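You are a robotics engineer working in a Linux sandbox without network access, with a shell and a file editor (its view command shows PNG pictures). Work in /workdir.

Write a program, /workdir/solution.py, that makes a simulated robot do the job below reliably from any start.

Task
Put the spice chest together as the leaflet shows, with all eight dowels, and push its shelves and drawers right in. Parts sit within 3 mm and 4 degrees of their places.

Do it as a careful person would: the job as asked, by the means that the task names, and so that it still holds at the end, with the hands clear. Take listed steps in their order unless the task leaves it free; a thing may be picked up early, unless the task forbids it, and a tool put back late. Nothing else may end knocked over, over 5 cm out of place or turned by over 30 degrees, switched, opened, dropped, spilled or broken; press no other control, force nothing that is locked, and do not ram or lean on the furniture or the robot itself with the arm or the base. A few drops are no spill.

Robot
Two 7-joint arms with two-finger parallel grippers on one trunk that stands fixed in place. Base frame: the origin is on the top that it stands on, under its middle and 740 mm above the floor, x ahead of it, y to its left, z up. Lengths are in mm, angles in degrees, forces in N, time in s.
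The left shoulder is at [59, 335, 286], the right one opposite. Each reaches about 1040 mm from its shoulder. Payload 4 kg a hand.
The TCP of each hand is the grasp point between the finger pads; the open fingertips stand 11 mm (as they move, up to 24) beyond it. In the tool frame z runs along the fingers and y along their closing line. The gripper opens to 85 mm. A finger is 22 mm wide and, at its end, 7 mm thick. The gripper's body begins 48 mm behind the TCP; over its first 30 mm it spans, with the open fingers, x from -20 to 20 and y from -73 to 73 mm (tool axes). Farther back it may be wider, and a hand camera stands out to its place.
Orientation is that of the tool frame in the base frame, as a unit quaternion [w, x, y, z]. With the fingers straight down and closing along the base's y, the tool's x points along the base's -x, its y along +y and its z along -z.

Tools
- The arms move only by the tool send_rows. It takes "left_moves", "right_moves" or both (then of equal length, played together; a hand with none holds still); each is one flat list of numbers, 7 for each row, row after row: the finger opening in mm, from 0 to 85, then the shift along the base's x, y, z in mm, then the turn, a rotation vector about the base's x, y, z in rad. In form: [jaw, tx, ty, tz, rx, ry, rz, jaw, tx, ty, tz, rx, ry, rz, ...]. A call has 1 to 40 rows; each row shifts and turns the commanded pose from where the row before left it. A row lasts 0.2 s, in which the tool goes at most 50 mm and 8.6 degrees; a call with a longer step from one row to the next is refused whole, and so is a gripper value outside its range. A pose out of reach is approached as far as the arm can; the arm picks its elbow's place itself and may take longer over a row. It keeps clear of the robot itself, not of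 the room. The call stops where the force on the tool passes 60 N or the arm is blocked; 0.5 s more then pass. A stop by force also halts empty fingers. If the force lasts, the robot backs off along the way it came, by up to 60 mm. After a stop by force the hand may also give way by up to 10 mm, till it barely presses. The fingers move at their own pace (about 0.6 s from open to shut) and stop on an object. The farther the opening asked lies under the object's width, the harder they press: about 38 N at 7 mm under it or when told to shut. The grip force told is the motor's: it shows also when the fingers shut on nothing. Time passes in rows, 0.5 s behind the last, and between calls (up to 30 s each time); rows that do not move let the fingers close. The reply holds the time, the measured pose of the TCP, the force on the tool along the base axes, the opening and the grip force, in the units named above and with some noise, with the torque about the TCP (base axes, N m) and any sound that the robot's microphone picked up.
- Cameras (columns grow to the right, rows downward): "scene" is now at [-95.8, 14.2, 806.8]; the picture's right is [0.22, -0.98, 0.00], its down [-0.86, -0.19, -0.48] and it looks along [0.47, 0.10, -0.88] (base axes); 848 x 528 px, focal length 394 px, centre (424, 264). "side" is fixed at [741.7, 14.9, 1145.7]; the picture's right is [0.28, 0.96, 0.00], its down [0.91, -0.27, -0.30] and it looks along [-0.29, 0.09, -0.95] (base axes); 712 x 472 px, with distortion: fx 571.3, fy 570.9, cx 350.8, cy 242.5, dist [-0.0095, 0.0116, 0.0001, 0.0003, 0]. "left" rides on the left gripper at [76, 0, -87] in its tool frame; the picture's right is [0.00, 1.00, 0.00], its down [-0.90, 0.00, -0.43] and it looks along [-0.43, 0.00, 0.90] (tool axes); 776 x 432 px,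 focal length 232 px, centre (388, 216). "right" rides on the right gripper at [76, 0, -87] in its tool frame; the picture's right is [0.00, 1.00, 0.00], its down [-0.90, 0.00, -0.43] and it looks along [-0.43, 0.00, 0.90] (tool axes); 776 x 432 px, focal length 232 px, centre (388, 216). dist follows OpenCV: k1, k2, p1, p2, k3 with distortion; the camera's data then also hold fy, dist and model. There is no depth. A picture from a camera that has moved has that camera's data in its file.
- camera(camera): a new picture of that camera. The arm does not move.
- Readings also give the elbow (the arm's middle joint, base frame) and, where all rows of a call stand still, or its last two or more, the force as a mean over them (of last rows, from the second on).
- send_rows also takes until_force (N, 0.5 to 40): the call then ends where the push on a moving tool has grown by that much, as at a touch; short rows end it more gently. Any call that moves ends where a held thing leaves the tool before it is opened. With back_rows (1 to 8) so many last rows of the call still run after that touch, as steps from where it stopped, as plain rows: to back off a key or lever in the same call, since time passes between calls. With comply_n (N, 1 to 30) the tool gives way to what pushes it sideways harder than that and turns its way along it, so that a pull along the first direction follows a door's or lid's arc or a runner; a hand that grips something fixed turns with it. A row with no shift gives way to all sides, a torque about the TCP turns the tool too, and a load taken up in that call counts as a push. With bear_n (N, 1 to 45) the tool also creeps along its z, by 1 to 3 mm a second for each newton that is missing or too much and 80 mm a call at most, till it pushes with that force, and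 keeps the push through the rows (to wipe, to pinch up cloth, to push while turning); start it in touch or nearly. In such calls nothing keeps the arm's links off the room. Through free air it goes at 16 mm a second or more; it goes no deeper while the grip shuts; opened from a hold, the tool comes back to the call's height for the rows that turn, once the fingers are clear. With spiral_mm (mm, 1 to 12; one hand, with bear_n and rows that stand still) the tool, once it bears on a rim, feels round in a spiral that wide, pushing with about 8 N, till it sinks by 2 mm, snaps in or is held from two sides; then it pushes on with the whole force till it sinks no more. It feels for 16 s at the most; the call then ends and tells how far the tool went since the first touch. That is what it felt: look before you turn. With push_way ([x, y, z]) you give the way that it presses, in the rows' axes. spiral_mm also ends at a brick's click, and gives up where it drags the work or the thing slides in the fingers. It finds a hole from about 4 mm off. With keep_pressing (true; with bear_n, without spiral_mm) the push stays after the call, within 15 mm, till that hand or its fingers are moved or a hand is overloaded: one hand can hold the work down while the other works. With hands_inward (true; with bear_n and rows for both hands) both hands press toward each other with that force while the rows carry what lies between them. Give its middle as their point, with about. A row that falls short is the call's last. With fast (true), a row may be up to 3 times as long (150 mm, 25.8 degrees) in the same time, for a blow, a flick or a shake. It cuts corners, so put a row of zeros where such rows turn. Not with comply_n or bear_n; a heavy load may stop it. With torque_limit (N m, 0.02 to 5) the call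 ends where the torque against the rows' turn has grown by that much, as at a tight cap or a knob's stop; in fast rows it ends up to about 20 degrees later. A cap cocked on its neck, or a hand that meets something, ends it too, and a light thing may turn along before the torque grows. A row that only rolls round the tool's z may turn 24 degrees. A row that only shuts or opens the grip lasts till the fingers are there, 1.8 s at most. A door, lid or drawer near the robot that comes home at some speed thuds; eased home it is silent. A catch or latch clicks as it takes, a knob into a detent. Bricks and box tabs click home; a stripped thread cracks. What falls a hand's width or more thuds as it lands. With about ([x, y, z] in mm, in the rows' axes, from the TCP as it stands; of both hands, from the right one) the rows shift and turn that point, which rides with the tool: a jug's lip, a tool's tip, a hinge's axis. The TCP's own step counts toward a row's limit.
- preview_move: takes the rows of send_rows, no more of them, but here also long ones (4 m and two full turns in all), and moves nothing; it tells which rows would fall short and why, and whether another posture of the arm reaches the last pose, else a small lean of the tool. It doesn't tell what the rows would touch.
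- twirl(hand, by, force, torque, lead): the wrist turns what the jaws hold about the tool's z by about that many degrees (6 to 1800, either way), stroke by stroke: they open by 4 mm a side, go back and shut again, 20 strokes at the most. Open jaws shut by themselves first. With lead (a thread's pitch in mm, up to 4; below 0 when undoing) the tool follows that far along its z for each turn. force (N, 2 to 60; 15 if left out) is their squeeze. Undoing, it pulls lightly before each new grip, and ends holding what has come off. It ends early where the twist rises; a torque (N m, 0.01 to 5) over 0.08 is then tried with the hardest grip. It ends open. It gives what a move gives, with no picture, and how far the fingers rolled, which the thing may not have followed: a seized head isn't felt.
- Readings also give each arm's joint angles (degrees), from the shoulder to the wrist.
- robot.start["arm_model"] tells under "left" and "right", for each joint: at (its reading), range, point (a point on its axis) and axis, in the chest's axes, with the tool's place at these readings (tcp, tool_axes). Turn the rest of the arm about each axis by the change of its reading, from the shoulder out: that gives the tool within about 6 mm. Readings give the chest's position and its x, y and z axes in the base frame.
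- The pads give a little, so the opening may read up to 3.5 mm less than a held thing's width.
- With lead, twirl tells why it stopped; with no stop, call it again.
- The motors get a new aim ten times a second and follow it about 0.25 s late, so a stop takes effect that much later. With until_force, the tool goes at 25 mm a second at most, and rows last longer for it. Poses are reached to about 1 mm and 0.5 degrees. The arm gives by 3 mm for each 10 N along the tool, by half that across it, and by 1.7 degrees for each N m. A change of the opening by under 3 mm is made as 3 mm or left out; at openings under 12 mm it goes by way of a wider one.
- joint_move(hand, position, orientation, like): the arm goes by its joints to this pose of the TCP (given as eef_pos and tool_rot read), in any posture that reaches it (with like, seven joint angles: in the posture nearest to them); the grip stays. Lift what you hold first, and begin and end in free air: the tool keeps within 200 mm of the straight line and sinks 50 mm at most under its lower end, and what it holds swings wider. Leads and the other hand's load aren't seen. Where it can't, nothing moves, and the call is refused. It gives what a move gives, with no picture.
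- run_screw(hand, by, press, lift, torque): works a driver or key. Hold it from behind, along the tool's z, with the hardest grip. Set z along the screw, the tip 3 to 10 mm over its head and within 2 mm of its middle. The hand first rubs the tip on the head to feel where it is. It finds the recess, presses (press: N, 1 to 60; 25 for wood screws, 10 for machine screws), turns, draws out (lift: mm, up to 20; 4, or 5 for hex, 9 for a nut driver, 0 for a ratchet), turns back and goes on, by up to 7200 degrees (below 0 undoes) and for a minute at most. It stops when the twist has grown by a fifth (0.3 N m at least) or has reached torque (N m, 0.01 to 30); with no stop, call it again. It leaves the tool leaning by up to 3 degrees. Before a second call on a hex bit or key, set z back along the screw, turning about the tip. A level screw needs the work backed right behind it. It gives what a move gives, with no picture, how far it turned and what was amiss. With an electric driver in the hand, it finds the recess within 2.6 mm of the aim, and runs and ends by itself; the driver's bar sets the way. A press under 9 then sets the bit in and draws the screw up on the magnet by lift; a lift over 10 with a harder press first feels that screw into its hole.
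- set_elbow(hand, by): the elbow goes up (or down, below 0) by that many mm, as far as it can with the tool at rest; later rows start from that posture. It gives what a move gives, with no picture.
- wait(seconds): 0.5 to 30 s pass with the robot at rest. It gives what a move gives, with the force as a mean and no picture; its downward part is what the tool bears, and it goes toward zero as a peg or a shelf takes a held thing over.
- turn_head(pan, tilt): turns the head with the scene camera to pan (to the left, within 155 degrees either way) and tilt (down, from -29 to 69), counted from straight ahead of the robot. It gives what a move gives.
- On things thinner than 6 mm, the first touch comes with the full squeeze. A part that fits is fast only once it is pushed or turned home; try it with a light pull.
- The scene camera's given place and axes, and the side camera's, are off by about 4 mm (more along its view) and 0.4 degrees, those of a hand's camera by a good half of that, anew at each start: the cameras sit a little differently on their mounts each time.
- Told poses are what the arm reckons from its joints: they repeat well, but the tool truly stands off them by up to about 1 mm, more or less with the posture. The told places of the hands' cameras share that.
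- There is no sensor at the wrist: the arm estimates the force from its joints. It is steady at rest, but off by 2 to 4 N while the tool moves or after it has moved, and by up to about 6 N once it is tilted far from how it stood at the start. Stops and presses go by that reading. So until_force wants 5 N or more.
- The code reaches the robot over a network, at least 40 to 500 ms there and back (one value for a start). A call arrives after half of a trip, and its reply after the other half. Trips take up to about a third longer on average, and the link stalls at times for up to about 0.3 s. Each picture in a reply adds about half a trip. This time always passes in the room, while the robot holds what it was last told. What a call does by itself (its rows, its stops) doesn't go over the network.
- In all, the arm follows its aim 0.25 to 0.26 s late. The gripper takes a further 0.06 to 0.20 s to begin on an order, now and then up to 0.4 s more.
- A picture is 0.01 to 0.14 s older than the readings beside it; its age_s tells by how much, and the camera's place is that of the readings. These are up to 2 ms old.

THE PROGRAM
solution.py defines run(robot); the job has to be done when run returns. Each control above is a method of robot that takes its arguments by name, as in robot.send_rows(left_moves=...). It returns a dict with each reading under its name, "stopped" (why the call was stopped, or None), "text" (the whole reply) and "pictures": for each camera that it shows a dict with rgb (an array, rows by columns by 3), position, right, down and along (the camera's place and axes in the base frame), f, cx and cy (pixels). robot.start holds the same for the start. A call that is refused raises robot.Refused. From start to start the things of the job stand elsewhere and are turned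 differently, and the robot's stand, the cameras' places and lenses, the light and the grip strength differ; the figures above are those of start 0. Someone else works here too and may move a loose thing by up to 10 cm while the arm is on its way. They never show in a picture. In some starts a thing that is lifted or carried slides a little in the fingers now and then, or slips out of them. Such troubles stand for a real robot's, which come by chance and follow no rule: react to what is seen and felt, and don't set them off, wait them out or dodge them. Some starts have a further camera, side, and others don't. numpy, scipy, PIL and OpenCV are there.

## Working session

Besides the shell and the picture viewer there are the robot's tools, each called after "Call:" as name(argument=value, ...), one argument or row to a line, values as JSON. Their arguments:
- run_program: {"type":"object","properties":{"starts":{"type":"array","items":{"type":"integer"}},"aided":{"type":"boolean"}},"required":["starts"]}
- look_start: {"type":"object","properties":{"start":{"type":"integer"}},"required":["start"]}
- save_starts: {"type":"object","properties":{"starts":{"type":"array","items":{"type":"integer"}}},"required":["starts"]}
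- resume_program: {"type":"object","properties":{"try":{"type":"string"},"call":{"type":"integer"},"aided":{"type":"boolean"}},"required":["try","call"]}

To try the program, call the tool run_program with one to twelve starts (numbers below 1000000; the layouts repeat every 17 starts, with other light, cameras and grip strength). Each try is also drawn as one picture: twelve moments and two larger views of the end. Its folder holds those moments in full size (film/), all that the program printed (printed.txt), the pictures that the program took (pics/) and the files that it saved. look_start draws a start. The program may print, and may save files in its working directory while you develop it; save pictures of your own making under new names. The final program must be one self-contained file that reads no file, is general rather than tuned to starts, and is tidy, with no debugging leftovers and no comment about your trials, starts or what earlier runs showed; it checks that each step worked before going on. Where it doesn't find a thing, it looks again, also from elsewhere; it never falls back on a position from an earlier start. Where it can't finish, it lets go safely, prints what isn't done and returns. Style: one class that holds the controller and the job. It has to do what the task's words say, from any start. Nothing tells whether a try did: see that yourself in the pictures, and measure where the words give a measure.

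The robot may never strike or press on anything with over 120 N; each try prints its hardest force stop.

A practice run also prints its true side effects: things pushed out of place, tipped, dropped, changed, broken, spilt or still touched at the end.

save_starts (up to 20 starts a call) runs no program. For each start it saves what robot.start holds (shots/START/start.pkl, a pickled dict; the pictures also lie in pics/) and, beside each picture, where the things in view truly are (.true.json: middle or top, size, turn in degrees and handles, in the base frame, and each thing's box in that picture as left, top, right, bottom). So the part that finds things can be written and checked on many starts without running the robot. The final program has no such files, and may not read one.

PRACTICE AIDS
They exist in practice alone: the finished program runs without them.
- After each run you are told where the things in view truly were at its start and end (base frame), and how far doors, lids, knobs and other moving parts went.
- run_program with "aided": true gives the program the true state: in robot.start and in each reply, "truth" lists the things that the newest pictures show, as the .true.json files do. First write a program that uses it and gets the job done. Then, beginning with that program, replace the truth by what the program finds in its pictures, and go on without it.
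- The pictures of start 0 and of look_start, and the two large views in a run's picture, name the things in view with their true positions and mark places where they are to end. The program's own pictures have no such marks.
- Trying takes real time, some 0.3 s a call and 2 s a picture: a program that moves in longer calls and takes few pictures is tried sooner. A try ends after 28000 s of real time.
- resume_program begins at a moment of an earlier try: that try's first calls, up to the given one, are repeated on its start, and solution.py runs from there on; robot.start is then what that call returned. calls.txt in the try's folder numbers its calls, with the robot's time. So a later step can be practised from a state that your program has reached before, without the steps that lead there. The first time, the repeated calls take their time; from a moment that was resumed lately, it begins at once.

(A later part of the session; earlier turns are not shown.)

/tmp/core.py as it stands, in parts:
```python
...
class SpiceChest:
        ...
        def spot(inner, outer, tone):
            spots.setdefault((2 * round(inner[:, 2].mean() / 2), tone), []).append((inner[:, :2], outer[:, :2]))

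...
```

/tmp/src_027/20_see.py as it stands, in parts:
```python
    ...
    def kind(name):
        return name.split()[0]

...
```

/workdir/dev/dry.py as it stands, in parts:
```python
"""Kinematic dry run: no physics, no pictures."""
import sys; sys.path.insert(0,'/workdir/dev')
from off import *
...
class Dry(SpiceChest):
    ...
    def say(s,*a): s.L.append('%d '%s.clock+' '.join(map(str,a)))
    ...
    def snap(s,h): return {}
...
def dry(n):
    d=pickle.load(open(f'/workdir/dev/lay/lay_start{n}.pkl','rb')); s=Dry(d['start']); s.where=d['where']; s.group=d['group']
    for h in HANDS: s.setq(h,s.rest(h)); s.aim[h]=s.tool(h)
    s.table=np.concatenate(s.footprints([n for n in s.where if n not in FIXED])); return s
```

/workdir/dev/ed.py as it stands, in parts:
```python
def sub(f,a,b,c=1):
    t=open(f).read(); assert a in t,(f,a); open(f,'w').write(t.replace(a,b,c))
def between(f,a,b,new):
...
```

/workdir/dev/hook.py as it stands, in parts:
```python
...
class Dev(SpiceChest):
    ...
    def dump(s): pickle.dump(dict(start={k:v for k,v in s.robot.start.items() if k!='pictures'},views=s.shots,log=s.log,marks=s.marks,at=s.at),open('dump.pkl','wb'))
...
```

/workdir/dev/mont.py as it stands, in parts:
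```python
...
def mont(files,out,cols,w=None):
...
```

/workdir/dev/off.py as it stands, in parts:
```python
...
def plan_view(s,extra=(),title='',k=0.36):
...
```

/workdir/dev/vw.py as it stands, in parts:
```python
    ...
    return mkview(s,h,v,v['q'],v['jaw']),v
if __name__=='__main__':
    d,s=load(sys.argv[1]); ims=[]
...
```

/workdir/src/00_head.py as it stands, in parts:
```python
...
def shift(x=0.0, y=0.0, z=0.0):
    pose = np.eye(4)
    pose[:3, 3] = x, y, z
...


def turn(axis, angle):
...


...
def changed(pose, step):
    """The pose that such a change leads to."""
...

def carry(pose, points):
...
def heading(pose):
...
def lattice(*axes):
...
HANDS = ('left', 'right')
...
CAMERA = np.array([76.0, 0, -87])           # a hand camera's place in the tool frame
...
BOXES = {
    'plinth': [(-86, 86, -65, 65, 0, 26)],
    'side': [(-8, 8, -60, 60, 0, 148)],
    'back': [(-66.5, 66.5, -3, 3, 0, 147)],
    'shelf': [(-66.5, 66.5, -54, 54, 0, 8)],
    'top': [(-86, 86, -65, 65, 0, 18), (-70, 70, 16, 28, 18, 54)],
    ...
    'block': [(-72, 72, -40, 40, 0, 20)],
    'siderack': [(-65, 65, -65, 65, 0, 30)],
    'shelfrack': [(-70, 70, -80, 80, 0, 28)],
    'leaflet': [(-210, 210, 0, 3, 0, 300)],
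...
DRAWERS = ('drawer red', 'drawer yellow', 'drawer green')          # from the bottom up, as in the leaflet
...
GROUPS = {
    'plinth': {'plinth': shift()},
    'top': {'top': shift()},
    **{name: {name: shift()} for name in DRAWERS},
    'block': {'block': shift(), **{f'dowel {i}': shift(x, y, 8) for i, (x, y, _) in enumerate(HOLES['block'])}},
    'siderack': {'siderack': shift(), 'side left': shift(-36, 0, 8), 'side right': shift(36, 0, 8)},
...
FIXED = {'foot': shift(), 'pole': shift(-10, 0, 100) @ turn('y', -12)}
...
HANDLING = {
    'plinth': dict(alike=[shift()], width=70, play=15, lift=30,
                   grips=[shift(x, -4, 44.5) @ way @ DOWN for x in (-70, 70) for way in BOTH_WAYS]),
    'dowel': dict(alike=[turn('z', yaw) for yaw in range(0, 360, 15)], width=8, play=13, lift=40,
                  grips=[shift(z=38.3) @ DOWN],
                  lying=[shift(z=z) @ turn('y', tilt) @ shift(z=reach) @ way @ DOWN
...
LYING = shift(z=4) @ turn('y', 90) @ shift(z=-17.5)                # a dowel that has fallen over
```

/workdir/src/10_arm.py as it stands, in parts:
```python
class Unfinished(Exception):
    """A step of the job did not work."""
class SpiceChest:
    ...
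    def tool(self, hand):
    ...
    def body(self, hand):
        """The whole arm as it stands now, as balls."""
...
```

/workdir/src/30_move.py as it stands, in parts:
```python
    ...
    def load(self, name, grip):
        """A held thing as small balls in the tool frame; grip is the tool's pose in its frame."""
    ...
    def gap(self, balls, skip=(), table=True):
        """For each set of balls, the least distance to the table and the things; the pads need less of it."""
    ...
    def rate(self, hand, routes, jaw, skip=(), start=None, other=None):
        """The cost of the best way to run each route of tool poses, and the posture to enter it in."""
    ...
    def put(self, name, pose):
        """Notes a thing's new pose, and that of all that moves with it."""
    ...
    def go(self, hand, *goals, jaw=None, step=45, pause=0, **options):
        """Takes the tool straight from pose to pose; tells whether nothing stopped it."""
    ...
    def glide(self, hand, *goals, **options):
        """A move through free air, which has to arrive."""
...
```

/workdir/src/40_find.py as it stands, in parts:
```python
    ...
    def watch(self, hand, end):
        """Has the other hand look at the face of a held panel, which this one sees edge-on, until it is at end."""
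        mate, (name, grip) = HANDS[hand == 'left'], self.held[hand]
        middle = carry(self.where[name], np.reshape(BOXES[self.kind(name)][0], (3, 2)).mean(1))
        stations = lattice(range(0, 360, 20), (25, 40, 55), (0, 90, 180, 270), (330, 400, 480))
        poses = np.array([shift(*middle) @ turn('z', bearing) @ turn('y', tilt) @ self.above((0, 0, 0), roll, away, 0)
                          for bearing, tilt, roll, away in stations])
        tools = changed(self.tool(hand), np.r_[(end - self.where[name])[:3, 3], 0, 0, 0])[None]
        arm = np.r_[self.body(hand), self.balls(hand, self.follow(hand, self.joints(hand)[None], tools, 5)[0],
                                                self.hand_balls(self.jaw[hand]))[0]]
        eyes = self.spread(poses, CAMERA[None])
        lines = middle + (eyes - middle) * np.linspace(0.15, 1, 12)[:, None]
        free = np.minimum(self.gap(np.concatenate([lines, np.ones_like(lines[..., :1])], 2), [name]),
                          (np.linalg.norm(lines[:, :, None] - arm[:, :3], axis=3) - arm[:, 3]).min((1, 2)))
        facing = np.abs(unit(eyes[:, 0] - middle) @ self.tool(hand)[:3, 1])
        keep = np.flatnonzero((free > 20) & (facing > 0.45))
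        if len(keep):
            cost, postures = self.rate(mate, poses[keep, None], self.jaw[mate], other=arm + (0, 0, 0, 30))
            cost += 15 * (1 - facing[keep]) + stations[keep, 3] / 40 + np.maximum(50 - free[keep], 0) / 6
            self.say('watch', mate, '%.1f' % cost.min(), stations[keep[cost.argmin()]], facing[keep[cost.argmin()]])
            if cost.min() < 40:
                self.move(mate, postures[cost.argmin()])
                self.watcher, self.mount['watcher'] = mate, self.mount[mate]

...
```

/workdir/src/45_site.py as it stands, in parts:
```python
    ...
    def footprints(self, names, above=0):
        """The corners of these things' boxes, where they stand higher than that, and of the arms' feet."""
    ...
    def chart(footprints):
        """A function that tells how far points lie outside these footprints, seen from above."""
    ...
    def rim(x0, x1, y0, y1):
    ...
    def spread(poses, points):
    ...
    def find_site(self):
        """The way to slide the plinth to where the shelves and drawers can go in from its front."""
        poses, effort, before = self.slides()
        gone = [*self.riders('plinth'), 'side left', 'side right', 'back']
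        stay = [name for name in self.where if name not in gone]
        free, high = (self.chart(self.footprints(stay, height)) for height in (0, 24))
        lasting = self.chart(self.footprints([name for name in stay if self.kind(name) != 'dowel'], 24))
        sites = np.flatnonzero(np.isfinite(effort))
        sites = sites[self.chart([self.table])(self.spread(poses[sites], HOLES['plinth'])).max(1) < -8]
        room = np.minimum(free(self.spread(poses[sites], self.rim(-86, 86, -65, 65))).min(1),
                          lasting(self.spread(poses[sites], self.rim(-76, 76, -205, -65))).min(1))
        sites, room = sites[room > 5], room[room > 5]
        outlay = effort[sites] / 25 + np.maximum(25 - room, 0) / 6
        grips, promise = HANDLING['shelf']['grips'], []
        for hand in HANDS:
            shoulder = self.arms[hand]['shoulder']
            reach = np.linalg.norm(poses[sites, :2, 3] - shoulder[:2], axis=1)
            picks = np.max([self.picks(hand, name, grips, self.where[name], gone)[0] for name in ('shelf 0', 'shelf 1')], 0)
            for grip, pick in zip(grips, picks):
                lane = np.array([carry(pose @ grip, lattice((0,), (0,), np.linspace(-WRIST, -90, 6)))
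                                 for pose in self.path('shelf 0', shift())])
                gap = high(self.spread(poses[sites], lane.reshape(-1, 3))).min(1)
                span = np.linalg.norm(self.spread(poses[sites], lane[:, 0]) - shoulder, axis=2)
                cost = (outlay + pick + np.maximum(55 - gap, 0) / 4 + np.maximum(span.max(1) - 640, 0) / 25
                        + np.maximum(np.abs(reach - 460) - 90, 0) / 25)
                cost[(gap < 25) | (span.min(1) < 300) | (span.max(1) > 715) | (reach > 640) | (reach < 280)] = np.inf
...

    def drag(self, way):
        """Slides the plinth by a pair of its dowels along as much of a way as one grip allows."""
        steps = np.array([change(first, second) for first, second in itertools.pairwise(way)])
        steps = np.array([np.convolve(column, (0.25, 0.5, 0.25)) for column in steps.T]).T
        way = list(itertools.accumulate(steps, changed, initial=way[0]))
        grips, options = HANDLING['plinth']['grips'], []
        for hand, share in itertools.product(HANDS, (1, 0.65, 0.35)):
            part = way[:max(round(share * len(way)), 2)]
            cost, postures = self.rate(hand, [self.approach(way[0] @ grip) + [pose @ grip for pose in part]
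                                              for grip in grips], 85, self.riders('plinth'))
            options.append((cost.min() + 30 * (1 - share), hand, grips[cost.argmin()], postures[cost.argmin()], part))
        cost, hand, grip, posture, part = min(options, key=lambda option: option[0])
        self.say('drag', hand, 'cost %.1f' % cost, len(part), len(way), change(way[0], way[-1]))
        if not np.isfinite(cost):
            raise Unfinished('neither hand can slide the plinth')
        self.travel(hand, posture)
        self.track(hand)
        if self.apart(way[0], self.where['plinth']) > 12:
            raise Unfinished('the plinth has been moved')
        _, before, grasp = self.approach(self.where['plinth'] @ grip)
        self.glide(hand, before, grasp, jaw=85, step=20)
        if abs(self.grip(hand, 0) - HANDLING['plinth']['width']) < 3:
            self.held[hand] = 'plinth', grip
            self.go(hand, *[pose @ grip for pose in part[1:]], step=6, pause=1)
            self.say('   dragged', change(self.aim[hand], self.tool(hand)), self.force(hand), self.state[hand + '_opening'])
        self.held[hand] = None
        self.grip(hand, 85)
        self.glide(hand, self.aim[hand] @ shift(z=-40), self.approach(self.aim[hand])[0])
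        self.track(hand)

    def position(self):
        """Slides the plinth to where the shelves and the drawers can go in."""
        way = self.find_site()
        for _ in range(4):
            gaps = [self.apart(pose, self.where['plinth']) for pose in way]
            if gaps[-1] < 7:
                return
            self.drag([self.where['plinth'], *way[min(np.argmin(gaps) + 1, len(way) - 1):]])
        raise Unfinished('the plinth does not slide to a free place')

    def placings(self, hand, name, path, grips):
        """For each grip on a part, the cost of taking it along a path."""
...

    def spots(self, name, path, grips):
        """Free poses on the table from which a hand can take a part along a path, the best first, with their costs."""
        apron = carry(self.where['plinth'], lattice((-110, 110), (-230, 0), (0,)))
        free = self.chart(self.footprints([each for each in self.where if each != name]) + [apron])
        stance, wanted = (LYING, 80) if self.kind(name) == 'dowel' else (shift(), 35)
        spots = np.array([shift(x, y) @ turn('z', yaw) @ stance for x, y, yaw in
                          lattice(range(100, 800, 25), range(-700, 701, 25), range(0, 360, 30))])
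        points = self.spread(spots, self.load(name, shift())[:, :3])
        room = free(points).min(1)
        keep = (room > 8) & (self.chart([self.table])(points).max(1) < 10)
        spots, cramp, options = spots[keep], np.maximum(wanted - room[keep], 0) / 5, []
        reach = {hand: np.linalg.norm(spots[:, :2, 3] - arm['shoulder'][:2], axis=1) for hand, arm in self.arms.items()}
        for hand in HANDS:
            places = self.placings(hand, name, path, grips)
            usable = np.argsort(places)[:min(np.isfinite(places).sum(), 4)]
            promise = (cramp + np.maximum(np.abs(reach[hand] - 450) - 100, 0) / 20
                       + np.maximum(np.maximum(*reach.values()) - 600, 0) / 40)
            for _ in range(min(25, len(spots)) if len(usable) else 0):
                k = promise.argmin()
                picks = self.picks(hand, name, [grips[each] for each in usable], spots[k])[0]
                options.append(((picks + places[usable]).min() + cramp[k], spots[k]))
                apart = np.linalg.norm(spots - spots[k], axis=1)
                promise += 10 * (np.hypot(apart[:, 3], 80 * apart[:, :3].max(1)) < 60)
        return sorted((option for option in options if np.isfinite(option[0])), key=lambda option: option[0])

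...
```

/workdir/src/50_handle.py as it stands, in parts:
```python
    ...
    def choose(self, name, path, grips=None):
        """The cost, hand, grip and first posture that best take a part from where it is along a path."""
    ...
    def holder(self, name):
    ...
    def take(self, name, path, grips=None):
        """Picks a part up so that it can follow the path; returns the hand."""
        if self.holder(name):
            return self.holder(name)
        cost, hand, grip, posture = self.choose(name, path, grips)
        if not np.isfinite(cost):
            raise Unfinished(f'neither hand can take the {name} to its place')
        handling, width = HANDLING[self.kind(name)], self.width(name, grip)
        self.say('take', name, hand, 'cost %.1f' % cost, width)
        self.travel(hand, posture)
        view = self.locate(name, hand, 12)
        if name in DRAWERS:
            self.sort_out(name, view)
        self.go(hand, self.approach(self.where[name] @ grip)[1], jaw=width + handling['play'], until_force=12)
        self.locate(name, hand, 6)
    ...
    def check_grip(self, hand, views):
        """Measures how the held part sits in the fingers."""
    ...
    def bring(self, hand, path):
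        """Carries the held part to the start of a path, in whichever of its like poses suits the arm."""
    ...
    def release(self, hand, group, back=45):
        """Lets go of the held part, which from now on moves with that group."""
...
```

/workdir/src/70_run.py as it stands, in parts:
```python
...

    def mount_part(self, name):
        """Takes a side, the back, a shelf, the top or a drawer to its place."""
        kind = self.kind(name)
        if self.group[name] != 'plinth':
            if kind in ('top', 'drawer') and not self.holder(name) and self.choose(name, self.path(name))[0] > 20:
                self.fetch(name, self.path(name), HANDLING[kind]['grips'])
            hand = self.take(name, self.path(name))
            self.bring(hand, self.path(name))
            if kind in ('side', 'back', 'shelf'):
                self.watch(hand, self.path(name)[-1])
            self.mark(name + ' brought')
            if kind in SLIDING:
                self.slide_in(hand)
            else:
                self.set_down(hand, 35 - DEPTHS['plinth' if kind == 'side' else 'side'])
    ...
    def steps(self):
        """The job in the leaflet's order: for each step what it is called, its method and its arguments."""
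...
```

View /tmp/m.png

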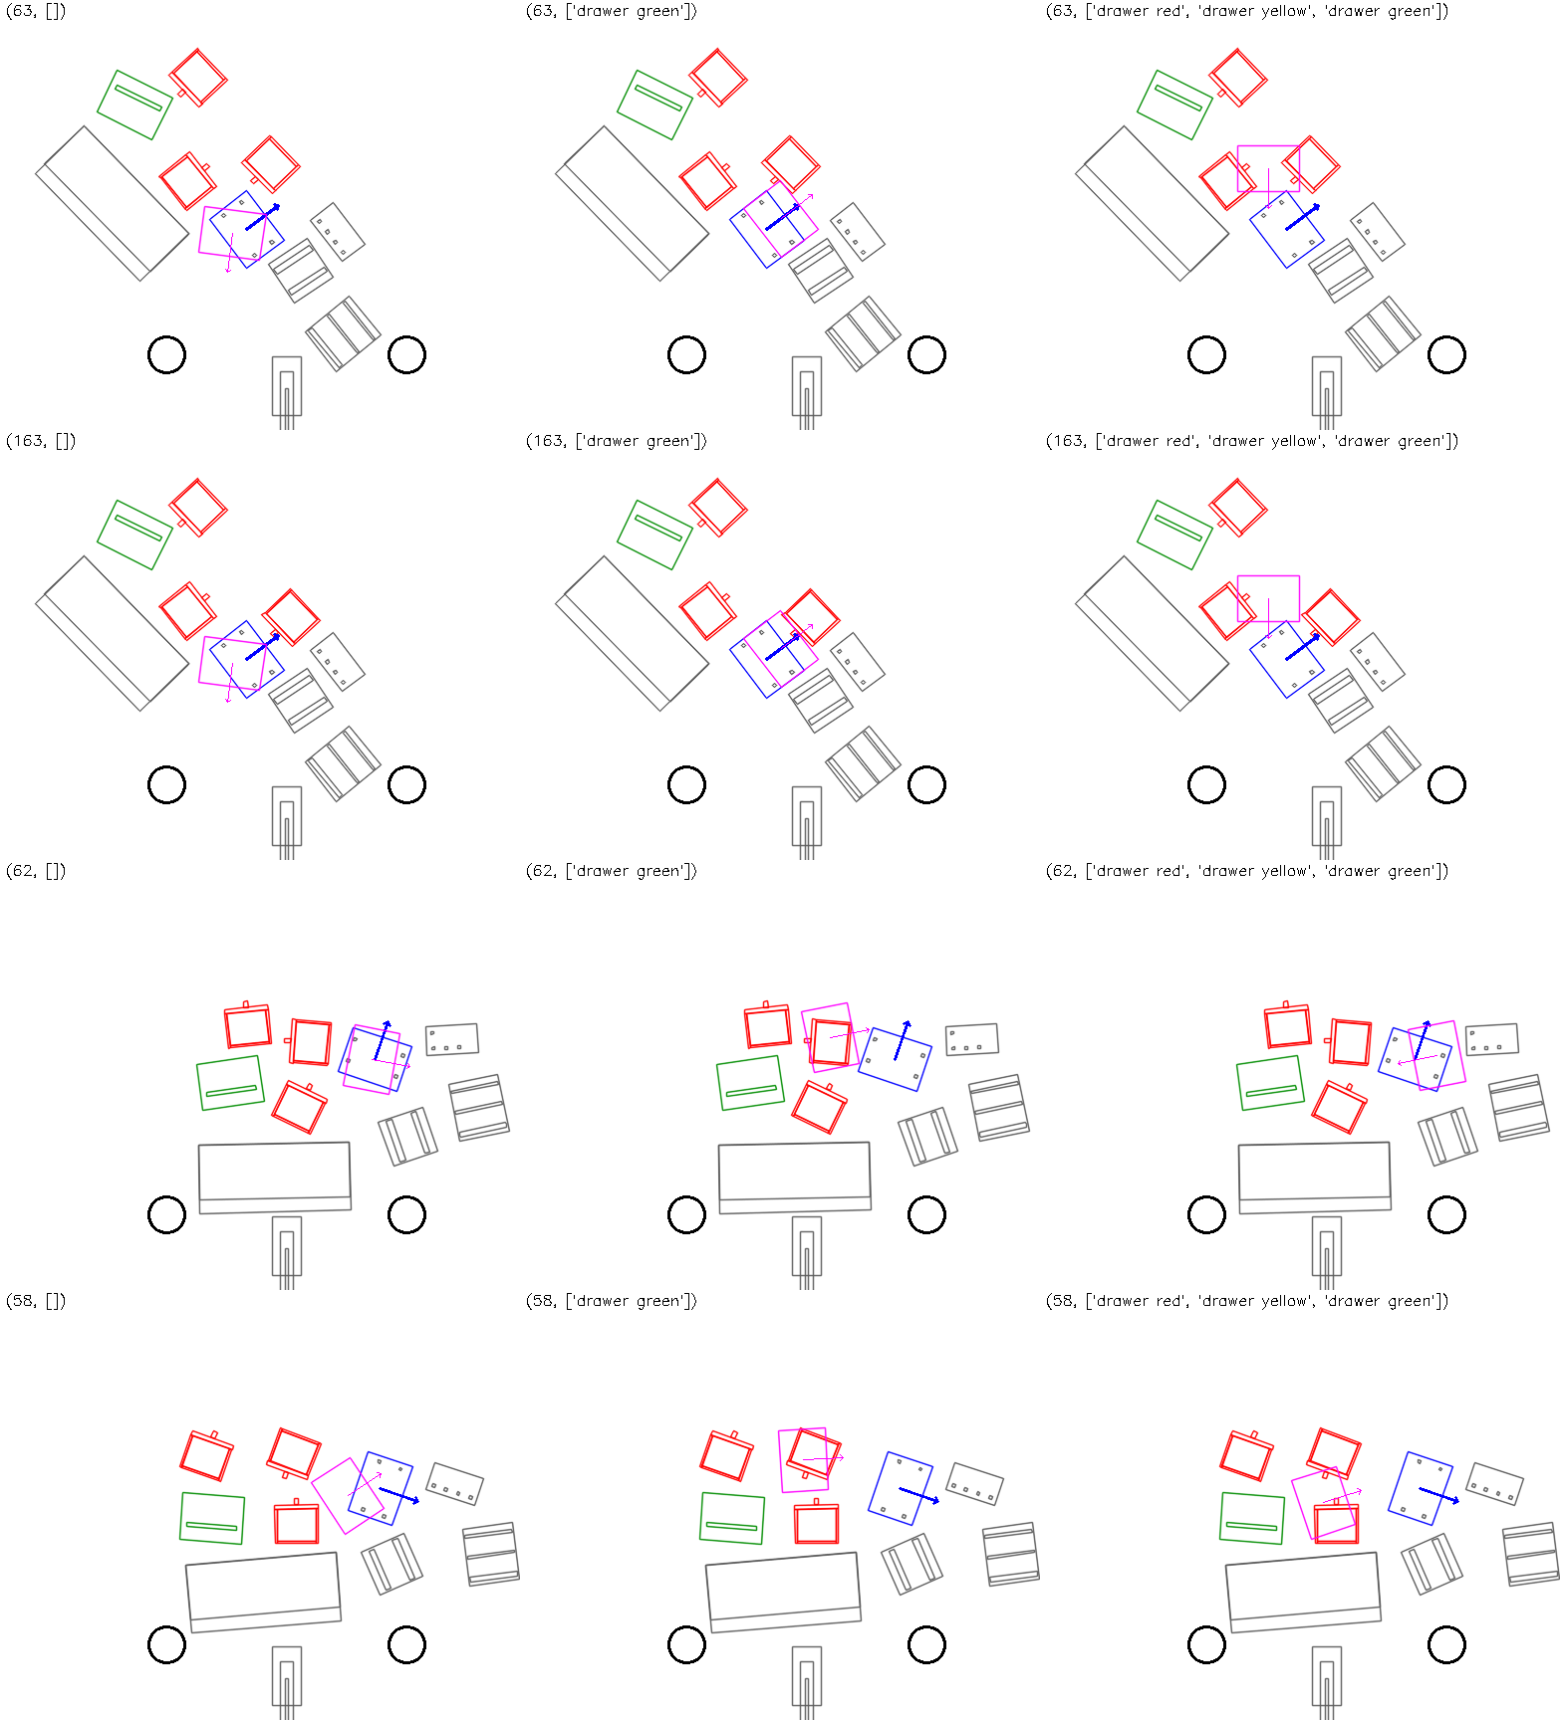

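```bash
cd /workdir && cat > /tmp/e.py <<'E'
import sys; sys.path.insert(0,'/workdir/dev')
from ed import *
H,A,S,M,F,P,T,J,R='src/00_head.py','src/10_arm.py','src/20_see.py','src/30_move.py','src/40_find.py','src/45_site.py','src/50_handle.py','src/60_job.py','src/70_run.py'
between(F,"        tools = changed(self.tool(hand), np.r_[(end","        facing = ",'''        arm, eyes = self.body(hand), self.spread(poses, CAMERA[None])
        lines = middle + (eyes - middle) * np.linspace(0.15, 1, 12)[:, None]
        free = np.minimum(self.gap(np.concatenate([lines, np.ones_like(lines[..., :1])], 2), [name]),
                          (np.linalg.norm(lines[:, :, None] - arm[:, :3], axis=3) - arm[:, 3]).min((1, 2)))
''')
sub(F,"""            cost, postures = self.rate(mate, poses[keep, None], self.jaw[mate], other=arm + (0, 0, 0, 30))
""","""            swept = np.r_[arm, arm + (*(end - self.where[name])[:3, 3], 0)] + (0, 0, 0, 30)
            cost, postures = self.rate(mate, poses[keep, None], self.jaw[mate], other=swept)
""")
sub(F,"mate, (name, grip) = HANDS[hand == 'left'], self.held[hand]","mate, name = HANDS[hand == 'left'], self.held[hand][0]")
sub(P,'"""The way to slide the plinth to where the shelves and drawers can go in from its front."""','"""The cost of the best site, where shelves and drawers can go in from the front, and the way there."""')
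between(P,"        if not np.isfinite(cost):\n            raise Unfinished('there is no room to slide","    def drag(",'''        way = [site] if np.isfinite(cost) else []
        while way and before[way[0]] >= 0:
            way.insert(0, before[way[0]])
        return cost, list(poses[way])

''')
sub(P,"""        way = self.find_site()
""","""        cost, way = self.find_site()
        if cost > 24 and self.clear_away(lambda: self.find_site()[0], cost):
            cost, way = self.find_site()
        if not way:
            raise Unfinished('there is no room to slide the shelves in')
""")
between(P,"    def spots(",None,'''    def spots(self, name, taken=()):
        """Poses for a part on free spots of the table, and how cramped each is."""
        free = self.chart([*self.footprints([each for each in self.where if each != name]), *taken])
        stance, wanted = (LYING, 80) if self.kind(name) == 'dowel' else (shift(), 35)
        spots = np.array([shift(x, y) @ turn('z', yaw) @ stance for x, y, yaw in
                          lattice(range(100, 800, 25), range(-700, 701, 25), range(0, 360, 30))])
        points = self.spread(spots, self.load(name, shift())[:, :3])
        room = free(points).min(1)
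        keep = (room > 8) & (self.chart([self.table])(points).max(1) < 10)
        return spots[keep], np.maximum(wanted - room[keep], 0) / 5

    def reach(self, hand, poses):
        return np.linalg.norm(poses[:, :2, 3] - self.arms[hand]['shoulder'][:2], axis=1)

    @staticmethod
    def varied(poses, promise, count, apart):
        """The numbers of so many promising poses, by preference so far from one another."""
        for _ in range(min(count, len(poses))):
            yield (k := promise.argmin())
            gaps = np.linalg.norm(poses - poses[k], axis=1)
            promise = promise + 10 * (np.hypot(gaps[:, 3], 80 * gaps[:, :3].max(1)) < apart)

    def fetch(self, name, path, grips):
        """Moves a part to a spot from which a hand can take it along a path; tells whether it found one."""
        spots, cramp = self.spots(name, [carry(self.where['plinth'], lattice((-110, 110), (-230, 0), (0,)))])
        interim, options, plans = grips + HANDLING[self.kind(name)].get('interim', []), [], []
        remote = np.maximum(np.maximum(*(self.reach(hand, spots) for hand in HANDS)) - 600, 0) / 40
        for hand in HANDS:
            places = self.placings(hand, name, path, grips)
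            usable = np.argsort(places)[:min(np.isfinite(places).sum(), 4)]
            promise = cramp + remote + np.maximum(np.abs(self.reach(hand, spots) - 450) - 100, 0) / 20
            for k in self.varied(spots, promise, 25 if len(usable) else 0, 60):
                picks = self.picks(hand, name, [grips[each] for each in usable], spots[k])[0]
                options.append(((picks + places[usable]).min() + cramp[k], k))
        for cost, k in sorted(options):
            if np.isfinite(cost) and sum(np.isfinite(plan[0]) for plan in plans) < 4:
                plans.append((cost + self.choose(name, [shift(z=50) @ spots[k], spots[k]], interim)[0], k))
        cost, k = min(plans, default=(np.inf, None))
        self.say('fetch', name, '%.1f' % cost)
        if np.isfinite(cost):
            self.set_aside(name, spots[k], interim)
        return np.isfinite(cost)

    def clear_away(self, hardship, now, spared=None):
        """Moves a loose part near the chest aside if that lessens a hardship; tells whether it did."""
        def supposing(name, pose):
            kept, self.where[name] = self.where[name], pose
            cost = hardship()
            self.where[name] = kept
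            return cost

        loose = [name for name in ('top', *DRAWERS) if name != spared and self.group[name] == name
                 and np.linalg.norm((self.where[name] - self.where['plinth'])[:3, 3]) < 420]
        for least, name in sorted((supposing(name, shift(x=2000)), name) for name in loose):
            spots, cramp = self.spots(name)
            grips = HANDLING[self.kind(name)]['grips'] + HANDLING[self.kind(name)].get('interim', [])
            near = np.linalg.norm((spots - self.where['plinth'])[:, :2, 3], axis=1)
            promise = (cramp + np.maximum(330 - near, 0) / 25
                       + np.min([np.maximum(np.abs(self.reach(hand, spots) - 430) - 130, 0) for hand in HANDS], 0) / 20)
            for k in self.varied(spots, promise, 6 if least < now - 5 else 0, 150):
                if (self.choose(name, [shift(z=50) @ spots[k], spots[k]], grips)[0] < 25
                        and supposing(name, spots[k]) < min(least + 5, now - 4)):
                    self.say('clear', name, now, least)
                    self.set_aside(name, spots[k], grips)
                    return True
        return False

    def set_aside(self, name, spot, grips):
        """Moves a part to a spot on the table."""
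        path = [shift(z=50) @ spot, spot]
        self.say('aside', name, spot[:2, 3], heading(spot))
        hand = self.take(name, path, grips)
        self.bring(hand, path)
        if self.kind(name) != 'dowel':
            self.check_grip(hand, [self.snap(hand)])
        self.glide(hand, shift(z=12) @ spot @ self.held[hand][1], step=15)
        self.go(hand, shift(z=-0.5) @ spot @ self.held[hand][1], step=6, until_force=10)
        self.release(hand, name)
        self.where[name] = spot
''')
sub(P,"""            reach = np.linalg.norm(poses[sites, :2, 3] - shoulder[:2], axis=1)
""","""            reach = self.reach(hand, poses[sites])
""")
between(R,"            if kind in ('top', 'drawer') and not self.holder","            hand = self.take(name, self.path(name))",'''            if not self.holder(name):
                self.prepare(name)
''')
sub(R,"    def mount_part(",'''    def prepare(self, name):
        """Where a part would be hard to take to its place, moves it to a better spot, or another out of the way."""
        def hardship():
            return self.choose(name, self.path(name))[0]

        def fetched():
            return name in GROUPS and self.fetch(name, self.path(name), HANDLING[self.kind(name)]['grips'])

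        cost = hardship()
        if cost > (20 if name in GROUPS else 30) and not fetched():
            self.clear_away(hardship, cost, name)

    def mount_part(''')
E
python3 /tmp/e.py && dev/mk.sh dev/body.py && python3 - <<'E'
import pickle,glob,re
for n in (39,42):
    d=pickle.load(open(f'/workdir/runs/020_start{n}/dump.pkl','rb')); m=pickle.loads(d['marks']['camera right']); pickle.dump(dict(start=d['start'],where=m['where'],group=m['group']),open(f'/workdir/dev/lay/lay_start{n}.pkl','wb'))
E
cat > dev/monte.py <<'E'
"""planning-only runs on jittered layouts: monte.py first last  (seed; layout = seed%17; seeds<17 are unjittered)"""
import os; os.environ['OMP_NUM_THREADS']=os.environ['OPENBLAS_NUM_THREADS']='1'
import sys; sys.path.insert(0,'/workdir/dev')
from dry import *
from multiprocessing import Pool
import traceback,re
cv2.setNumThreads(1)
LAY=[51,18,53,54,21,39,57,58,42,60,61,62,63,64,65,66,67]
def jiggle(s,g,r,dist,yaw,exact=False):
    for _ in range(200):
        others=s.chart(s.footprints([n for n in s.where if s.group.get(n)!=g])); old=s.where[g]; a=r.uniform(0,7); d=dist*(r.uniform(.5,1) if exact else r.uniform()**.5)
        new=shift(d*np.cos(a),d*np.sin(a))@old@turn('z',r.uniform(-yaw,yaw)); b=np.reshape(BOXES[s.kind(g)],(-1,3,2)); P=carry(new,s.rim(b[:,0].min(),b[:,0].max(),b[:,1].min(),b[:,1].max()))
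        if others(P).min()>(4 if exact else 10) and s.chart([s.table])(P).max()<15: s.put(g,new); return
def setup(seed):
    s=dry(LAY[seed%17]); r=np.random.default_rng(seed); s.when=-1
    if seed>=17:
        for g,(d,y) in {'plinth':(30,180),'top':(30,180),**{k:(30,180) for k in DRAWERS},'block':(25,20),'siderack':(25,20),'shelfrack':(25,20)}.items(): jiggle(s,g,r,d,y)
        s.table=np.concatenate(s.footprints([n for n in s.where if n not in FIXED])); s.when=r.integers(3,19)
    s.r=r; return s
def one(seed):
    s=setup(seed); t=time.time(); im=None; ok='ok'
    try:
        for k,(name,step,*args) in enumerate(s.steps()):
            if k==s.when:
                g=s.r.choice([n for n in DRAWERS if s.group[n]==n]); jiggle(s,str(g),s.r,100,10,True); s.say('SHOVE',g)
            if k>2:
                for left in (2,1,0):
                    try: step(*args); break
                    except Unfinished as e:
                        s.say('!!',e)
                        if not left: raise
            if name=='the top': im=plan_view(s,title=str(seed))
    except Exception as e:
        ok='FAIL '+name
        if not isinstance(e,Unfinished): s.say('!!',traceback.format_exc()[-500:])
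    out=[]
    for l in s.L:
        l=l.split(' ',1)[1].strip()
        if l.startswith('sites'): v=np.array(l[7:-1].split(),float); out.append('S%.0f'%v.min(initial=np.inf))
        elif l.startswith('take') and 'dowel' not in l: w=l.split(); c=float(w[-2]); out+=[' '.join(w[1:-4]).replace('drawer ','')+w[-4][0].upper()+'%.0f'%c]*(c>14)
        elif l.startswith(('!!','SHOVE','clear')): out.append(l[:400])
        elif l.startswith('fetch'): out.append('f'+l.split()[-2][0]+l.split()[-1])
        elif l.startswith('tight') and float(l.split()[-1])<7: out.append('tight%.0f'%float(l.split()[-1]))
    return '%d %s %.0fs w%d: '%(seed,ok,time.time()-t,sum('watch' in l and float(l.split()[3])<40 for l in s.L))+' | '.join(out), ok, im if im is not None and ok=='ok' else plan_view(s,title=str(seed))
if __name__=='__main__':
    seeds=range(int(sys.argv[1]),int(sys.argv[2])) if len(sys.argv)==3 and ',' not in sys.argv[1] else [int(a) for a in sys.argv[1].split(',') if a]
    ims=[]
    with Pool(2) as p:
        for o,ok,im in p.imap(one,seeds):
            print(o,flush=True)
            if ok!='ok': ims.append(im)
    if ims: mont(ims,'/tmp/m.png',3,520)
E
timeout 575 python3 dev/monte.py 0 17
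```

```text
0 ok 38s w5: S16 | fr6.1
1 ok 37s w5: S19 | shelf 0R18
2 ok 42s w5: S19 | shelf 0R18 | fr6.6
3 ok 39s w5: S16 | fr10.3 | fg7.3
4 ok 43s w5: S15 | fr9.6 | fg7.0
5 ok 37s w5: S20
6 ok 40s w5: S14 | greenR19 | fr10.7
7 ok 99s w5: S27 | S19 | S18 | S21 | clear drawer green 26.526298422206523 18.109156134248426 | S22 | fr7.2 | fg8.6
8 ok 40s w5: S17 | shelf 0R15 | fr10.7 | fg8.4
9 ok 35s w5: S16
10 ok 117s w5: S27 | S17 | S16 | S16 | clear drawer green 27.1035067963065 16.48630506790228 | S18 | shelf 0R14 | topL18 | fr14.0
11 ok 45s w5: S23 | shelf 0R21 | fr7.1
12 ok 108s w5: S27 | S17 | S16 | S16 | clear drawer green 26.972554078932866 16.015230057191182 | S15
13 ok 39s w5: S16 | topL18 | yellowL15 | fr9.1 | fg10.5
14 ok 40s w5: S17 | shelf 0R15 | fr8.5
15 ok 41s w5: S14 | fr10.0
16 ok 44s w5: S15 | fr10.0 | fg8.7
```

```bash
cd /workdir && (nohup nice -n 19 python3 dev/monte.py 17 68 > /tmp/monte1.txt 2>&1 &) ; sleep 3
```

```text
(no output)
```

Call:
run_program(
  starts=[63,64,67,62,57,66],
  aided=true,
)

```text
start 63: the program ran to its end; ended at 1118 s after 746 calls; force stops 0; side effects: none; picture: runs/028_start63/film.png
truly, at the start (base frame, mm): chest plinth middle [409.0, 112.0, 13.0], turned 38.0 degrees; chest side middle [265.0, -58.0, 82.0], turned 33.0 degrees; chest side middle [325.0, -18.0, 82.0], turned -147.0 degrees; chest back middle [79.0, -107.0, 82.0], turned 38.0 degrees; chest shelf middle [153.0, -202.0, 62.0], turned 38.0 degrees; chest shelf middle [117.0, -156.0, 62.0], turned 38.0 degrees; fluted dowel middle [372.0, -192.0, 26.0], turned 37.0 degrees; fluted dowel middle [400.0, -170.0, 26.0], turned 37.0 degrees; fluted dowel middle [429.0, -149.0, 26.0], turned 37.0 degrees; fluted dowel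 middle [457.0, -127.0, 26.0], turned 37.0 degrees; fluted dowel middle [345.0, -157.0, 26.0], turned 37.0 degrees; fluted dowel middle [374.0, -136.0, 26.0], turned 37.0 degrees; fluted dowel middle [402.0, -114.0, 26.0], turned 37.0 degrees; fluted dowel middle [431.0, -92.0, 26.0], turned 37.0 degrees; chest top middle [755.0, 425.0, 27.0], turned -116.0 degrees; spice drawer middle [826.0, 254.0, 21.0], turned -136.0 degrees
truly, at the end (base frame, mm): chest plinth middle [436.0, 75.0, 13.0], turned 38.0 degrees; chest side middle [380.0, 33.0, 100.0], turned 38.0 degrees; chest side middle [491.0, 119.0, 100.0], turned -142.0 degrees; chest back middle [404.0, 117.0, 100.0], turned 38.0 degrees; chest shelf middle [438.0, 71.0, 74.0], turned -142.0 degrees; chest shelf middle [438.0, 71.0, 126.0], turned -142.0 degrees; chest top middle [436.0, 75.0, 201.0], turned 38.0 degrees; spice drawer middle [444.0, 64.0, 47.0], turned 37.0 degrees; spice drawer middle [445.0, 64.0, 99.0], turned 39.0 degrees; spice drawer middle [445.0, 64.0, 151.0], turned 39.0 degrees; spice chest leaflet middle [479.0, 487.0, 133.0], turned 45.0 degrees
ALL DONE

start 64: the program ran to its end; ended at 1292 s after 817 calls; force stops 0; side effects: none; picture: runs/028_start64/film.png
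truly, at the start (base frame, mm): chest plinth middle [504.0, -18.0, 13.0], turned 39.0 degrees; chest side middle [302.0, 50.0, 82.0], turned 30.0 degrees; chest side middle [364.0, 86.0, 82.0], turned -150.0 degrees; chest back middle [91.0, -59.0, 82.0], turned 70.0 degrees; chest shelf middle [203.0, -101.0, 62.0], turned 70.0 degrees; chest shelf middle [149.0, -81.0, 62.0], turned 70.0 degrees; fluted dowel middle [306.0, -209.0, 26.0], turned 54.0 degrees; fluted dowel middle [327.0, -180.0, 26.0], turned 54.0 degrees; fluted dowel middle [348.0, -151.0, 26.0], turned 54.0 degrees; fluted dowel middle [369.0, -122.0, 26.0], turned 54.0 degrees; fluted dowel middle [270.0, -184.0, 26.0], turned 54.0 degrees; fluted dowel middle [291.0, -154.0, 26.0], turned 54.0 degrees; fluted dowel middle [312.0, -125.0, 26.0], turned 54.0 degrees; fluted dowel middle [334.0, -96.0, 26.0], turned 54.0 degrees; chest top middle [756.0, 406.0, 27.0], turned -142.0 degrees; spice drawer middle [851.0, 260.0, 21.0], turned 65.0 degrees
truly, at the end (base frame, mm): chest plinth middle [524.0, 2.0, 13.0], turned 2.0 degrees; chest side middle [454.0, 1.0, 100.0], turned 2.0 degrees; chest side middle [594.0, 5.0, 100.0], turned -178.0 degrees; chest back middle [522.0, 54.0, 100.0], turned -178.0 degrees; chest shelf middle [524.0, -3.0, 74.0], turned -178.0 degrees; chest shelf middle [524.0, -3.0, 126.0], turned -178.0 degrees; fluted dowel middle [455.0, -36.0, 28.0], turned 47.0 degrees; fluted dowel middle [453.0, 26.0, 28.0], turned 47.0 degrees; fluted dowel middle [595.0, -31.0, 27.0], turned 32.0 degrees; fluted dowel middle [593.0, 31.0, 28.0], turned 32.0 degrees; fluted dowel middle [455.0, -35.0, 169.0], turned 91.0 degrees; fluted dowel middle [453.0, 27.0, 169.0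], turned 62.0 degrees; fluted dowel middle [595.0, -31.0, 169.0], turned 32.0 degrees; fluted dowel middle [593.0, 31.0, 169.0], turned 92.0 degrees; chest top middle [524.0, 2.0, 201.0], turned 2.0 degrees; spice drawer middle [525.0, -12.0, 47.0], turned 3.0 degrees
ALL DONE

start 67: the program ran to its end; ended at 1130 s after 859 calls; force stops 0; side effects: none; picture: runs/028_start67/film.png
truly, at the start (base frame, mm): chest plinth middle [445.0, 107.0, 13.0], turned 140.0 degrees; chest side middle [246.0, 17.0, 82.0], turned 25.0 degrees; chest side middle [311.0, 48.0, 82.0], turned -155.0 degrees; chest back middle [174.0, -183.0, 82.0], turned 39.0 degrees; chest shelf middle [250.0, -276.0, 62.0], turned 39.0 degrees; chest shelf middle [213.0, -231.0, 62.0], turned 39.0 degrees; fluted dowel middle [373.0, -172.0, 26.0], turned 47.0 degrees; fluted dowel middle [397.0, -145.0, 26.0], turned 47.0 degrees; fluted dowel middle [422.0, -119.0, 26.0], turned 47.0 degrees; fluted dowel middle [446.0, -93.0, 26.0], turned 47.0 degrees; fluted dowel middle [341.0, -142.0, 26.0], turned 47.0 degrees; fluted dowel middle [365.0, -116.0, 26.0], turned 47.0 degrees; fluted dowel middle [389.0, -89.0, 26.0], turned 47.0 degrees; fluted dowel middle [414.0, -63.0, 26.0], turned 47.0 degrees; chest top middle [668.0, 407.0, 27.0], turned 47.0 degrees; spice drawer middle [808.0, 329.0, 21.0], turned 127.0 degrees
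truly, at the end (base frame, mm): chest plinth middle [511.0, 41.0, 13.0], turned -11.0 degrees; chest side middle [442.0, 56.0, 100.0], turned -12.0 degrees; chest side middle [580.0, 28.0, 100.0], turned 169.0 degrees; chest back middle [521.0, 93.0, 100.0], turned 169.0 degrees; chest shelf middle [510.0, 37.0, 74.0], turned -11.0 degrees; chest shelf middle [509.0, 37.0, 126.0], turned -11.0 degrees; chest top middle [511.0, 41.0, 201.0], turned -11.0 degrees; spice drawer middle [508.0, 27.0, 47.0], turned -11.0 degrees; spice drawer middle [508.0, 27.0, 99.0], turned -11.0 degrees; spice drawer middle [508.0, 28.0, 151.0], turned -11.0 degrees; spice chest leaflet middle [403.0, 485.0, 133.0], turned 35.0 degrees; panel rack middle [213.0, -231.0, 14.0], turned 39.0 degrees
ALL DONE

start 62: the program ran to its end; ended at 865 s after 647 calls; force stops 0; side effects: none; picture: runs/028_start62/film.png
truly, at the start (base frame, mm): chest plinth middle [494.0, -247.0, 13.0], turned 71.0 degrees; chest side middle [290.0, -370.0, 82.0], turned 109.0 degrees; chest side middle [267.0, -302.0, 82.0], turned -71.0 degrees; chest back middle [297.0, -545.0, 82.0], turned 102.0 degrees; chest shelf middle [414.0, -521.0, 62.0], turned 102.0 degrees; chest shelf middle [358.0, -533.0, 62.0], turned 102.0 degrees; fluted dowel middle [573.0, -512.0, 26.0], turned 93.0 degrees; fluted dowel middle [571.0, -476.0, 26.0], turned 93.0 degrees; fluted dowel middle [569.0, -440.0, 26.0], turned 93.0 degrees; fluted dowel middle [567.0, -404.0, 26.0], turned 93.0 degrees; fluted dowel middle [529.0, -514.0, 26.0], turned 93.0 degrees; fluted dowel middle [527.0, -478.0, 26.0], turned 93.0 degrees; fluted dowel middle [525.0, -442.0, 26.0], turned 93.0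 degrees; fluted dowel middle [523.0, -406.0, 26.0], turned 93.0 degrees; chest top middle [427.0, 157.0, 27.0], turned 98.0 degrees; spice drawer middle [591.0, 110.0, 21.0], turned 96.0 degrees
truly, at the end (base frame, mm): chest plinth middle [496.0, -228.0, 13.0], turned -9.0 degrees; chest side middle [427.0, -215.0, 100.0], turned -10.0 degrees; chest side middle [566.0, -238.0, 100.0], turned 171.0 degrees; chest back middle [505.0, -176.0, 100.0], turned 171.0 degrees; chest shelf middle [495.0, -232.0, 74.0], turned 171.0 degrees; chest shelf middle [481.0, -299.0, 53.0], turned -6.0 degrees; fluted dowel middle [421.0, -251.0, 28.0], turned 21.0 degrees; fluted dowel middle [432.0, -190.0, 28.0], turned 51.0 degrees; fluted dowel middle [560.0, -274.0, 28.0], turned 24.0 degrees; fluted dowel middle [421.0, -250.0, 170.0], turned 137.0 degrees; fluted dowel middle [570.0, -213.0, 28.0], turned 93.0 degrees; fluted dowel middle [432.0, -189.0, 169.0], turned 156.0 degrees; fluted dowel middle [560.0, -274.0, 169.0], turned 125.0 degrees; fluted dowel middle [570.0, -212.0, 169.0], turned 142.0 degrees; chest top middle [497.0, -228.0, 201.0], turned -9.0 degrees; spice drawer middle [591.0, 110.0, 21.0], turned 96.0 degrees
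GAVE UP the first drawer the right arm finds no free way

start 57: the program ran to its end; ended at 1443 s after 771 calls; force stops 0; side effects: none; picture: runs/028_start57/film.png
truly, at the start (base frame, mm): chest plinth middle [492.0, -24.0, 13.0], turned -52.0 degrees; chest side middle [267.0, 13.0, 82.0], turned 69.0 degrees; chest side middle [293.0, 80.0, 82.0], turned -111.0 degrees; chest back middle [106.0, -79.0, 82.0], turned 58.0 degrees; chest shelf middle [208.0, -142.0, 62.0], turned 58.0 degrees; chest shelf middle [159.0, -111.0, 62.0], turned 58.0 degrees; fluted dowel middle [380.0, -225.0, 26.0], turned 76.0 degrees; fluted dowel middle [388.0, -190.0, 26.0], turned 76.0 degrees; fluted dowel middle [397.0, -155.0, 26.0], turned 76.0 degrees; fluted dowel middle [405.0, -120.0, 26.0], turned 76.0 degrees; fluted dowel middle [337.0, -215.0, 26.0], turned 76.0 degrees; fluted dowel middle [345.0, -180.0, 26.0], turned 76.0 degrees; fluted dowel middle [354.0, -145.0, 26.0], turned 76.0 degrees; fluted dowel middle [363.0, -110.0, 26.0], turned 76.0 degrees; chest top middle [666.0, 389.0, 27.0], turned 37.0 degrees; spice drawer middle [831.0, 297.0, 21.0], turned 86.0 degrees
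truly, at the end (base frame, mm): chest plinth middle [471.0, 19.0, 13.0], turned -10.0 degrees; chest side middle [402.0, 33.0, 100.0], turned -10.0 degrees; chest side middle [540.0, 8.0, 100.0], turned 170.0 degrees; chest back middle [480.0, 71.0, 100.0], turned 170.0 degrees; chest shelf middle [470.0, 15.0, 74.0], turned -10.0 degrees; chest shelf middle [470.0, 15.0, 126.0], turned -10.0 degrees; fluted dowel middle [396.0, -3.0, 28.0], turned 111.0 degrees; fluted dowel middle [407.0, 58.0, 28.0], turned 125.0 degrees; fluted dowel middle [544.0, 33.0, 28.0], turned 126.0 degrees; fluted dowel middle [406.0, 58.0, 170.0], turned 85.0 degrees; fluted dowel middle [534.0, -27.0, 28.0], turned 123.0 degrees; fluted dowel middle [396.0, -3.0, 169.0], turned 80.0 degrees; fluted dowel middle [534.0, -27.0, 169.0], turned 80.0 degrees; fluted dowel middle [545.0, 34.0, 169.0], turned 124.0 degrees; chest top middle [471.0, 19.0, 201.0], turned -10.0 degrees; spice drawer middle [468.0, 6.0, 47.0], turned -9.0 degrees
ALL DONE

start 66: the program ran to its end; ended at 1334 s after 767 calls; force stops 0; side effects: none; picture: runs/028_start66/film.png
truly, at the start (base frame, mm): chest plinth middle [488.0, 68.0, 13.0], turned 132.0 degrees; chest side middle [244.0, 3.0, 82.0], turned 13.0 degrees; chest side middle [314.0, 19.0, 82.0], turned -167.0 degrees; chest back middle [87.0, -58.0, 82.0], turned 48.0 degrees; chest shelf middle [177.0, -138.0, 62.0], turned 48.0 degrees; chest shelf middle [133.0, -99.0, 62.0], turned 48.0 degrees; fluted dowel middle [366.0, -209.0, 26.0], turned 62.0 degrees; fluted dowel middle [383.0, -177.0, 26.0], turned 62.0 degrees; fluted dowel middle [400.0, -146.0, 26.0], turned 62.0 degrees; fluted dowel middle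 [417.0, -114.0, 26.0], turned 62.0 degrees; fluted dowel middle [327.0, -188.0, 26.0], turned 62.0 degrees; fluted dowel middle [344.0, -156.0, 26.0], turned 62.0 degrees; fluted dowel middle [362.0, -125.0, 26.0], turned 62.0 degrees; fluted dowel middle [379.0, -93.0, 26.0], turned 62.0 degrees; chest top middle [732.0, 453.0, 27.0], turned -122.0 degrees; spice drawer middle [829.0, 273.0, 21.0], turned -124.0 degrees
truly, at the end (base frame, mm): chest plinth middle [458.0, 38.0, 13.0], turned 12.0 degrees; chest side middle [389.0, 25.0, 100.0], turned 12.0 degrees; chest side middle [526.0, 54.0, 100.0], turned -168.0 degrees; chest back middle [447.0, 90.0, 100.0], turned 12.0 degrees; chest shelf middle [458.0, 34.0, 74.0], turned -168.0 degrees; chest shelf middle [458.0, 34.0, 126.0], turned -168.0 degrees; chest top middle [458.0, 38.0, 201.0], turned 12.0 degrees; spice drawer middle [461.0, 24.0, 47.0], turned 13.0 degrees; spice drawer middle [460.0, 25.0, 99.0], turned 13.0 degrees; spice drawer middle [461.0, 25.0, 151.0], turned 13.0 degrees; spice chest leaflet middle [373.0, 478.0, 133.0], turned 31.0 degrees
ALL DONE
```

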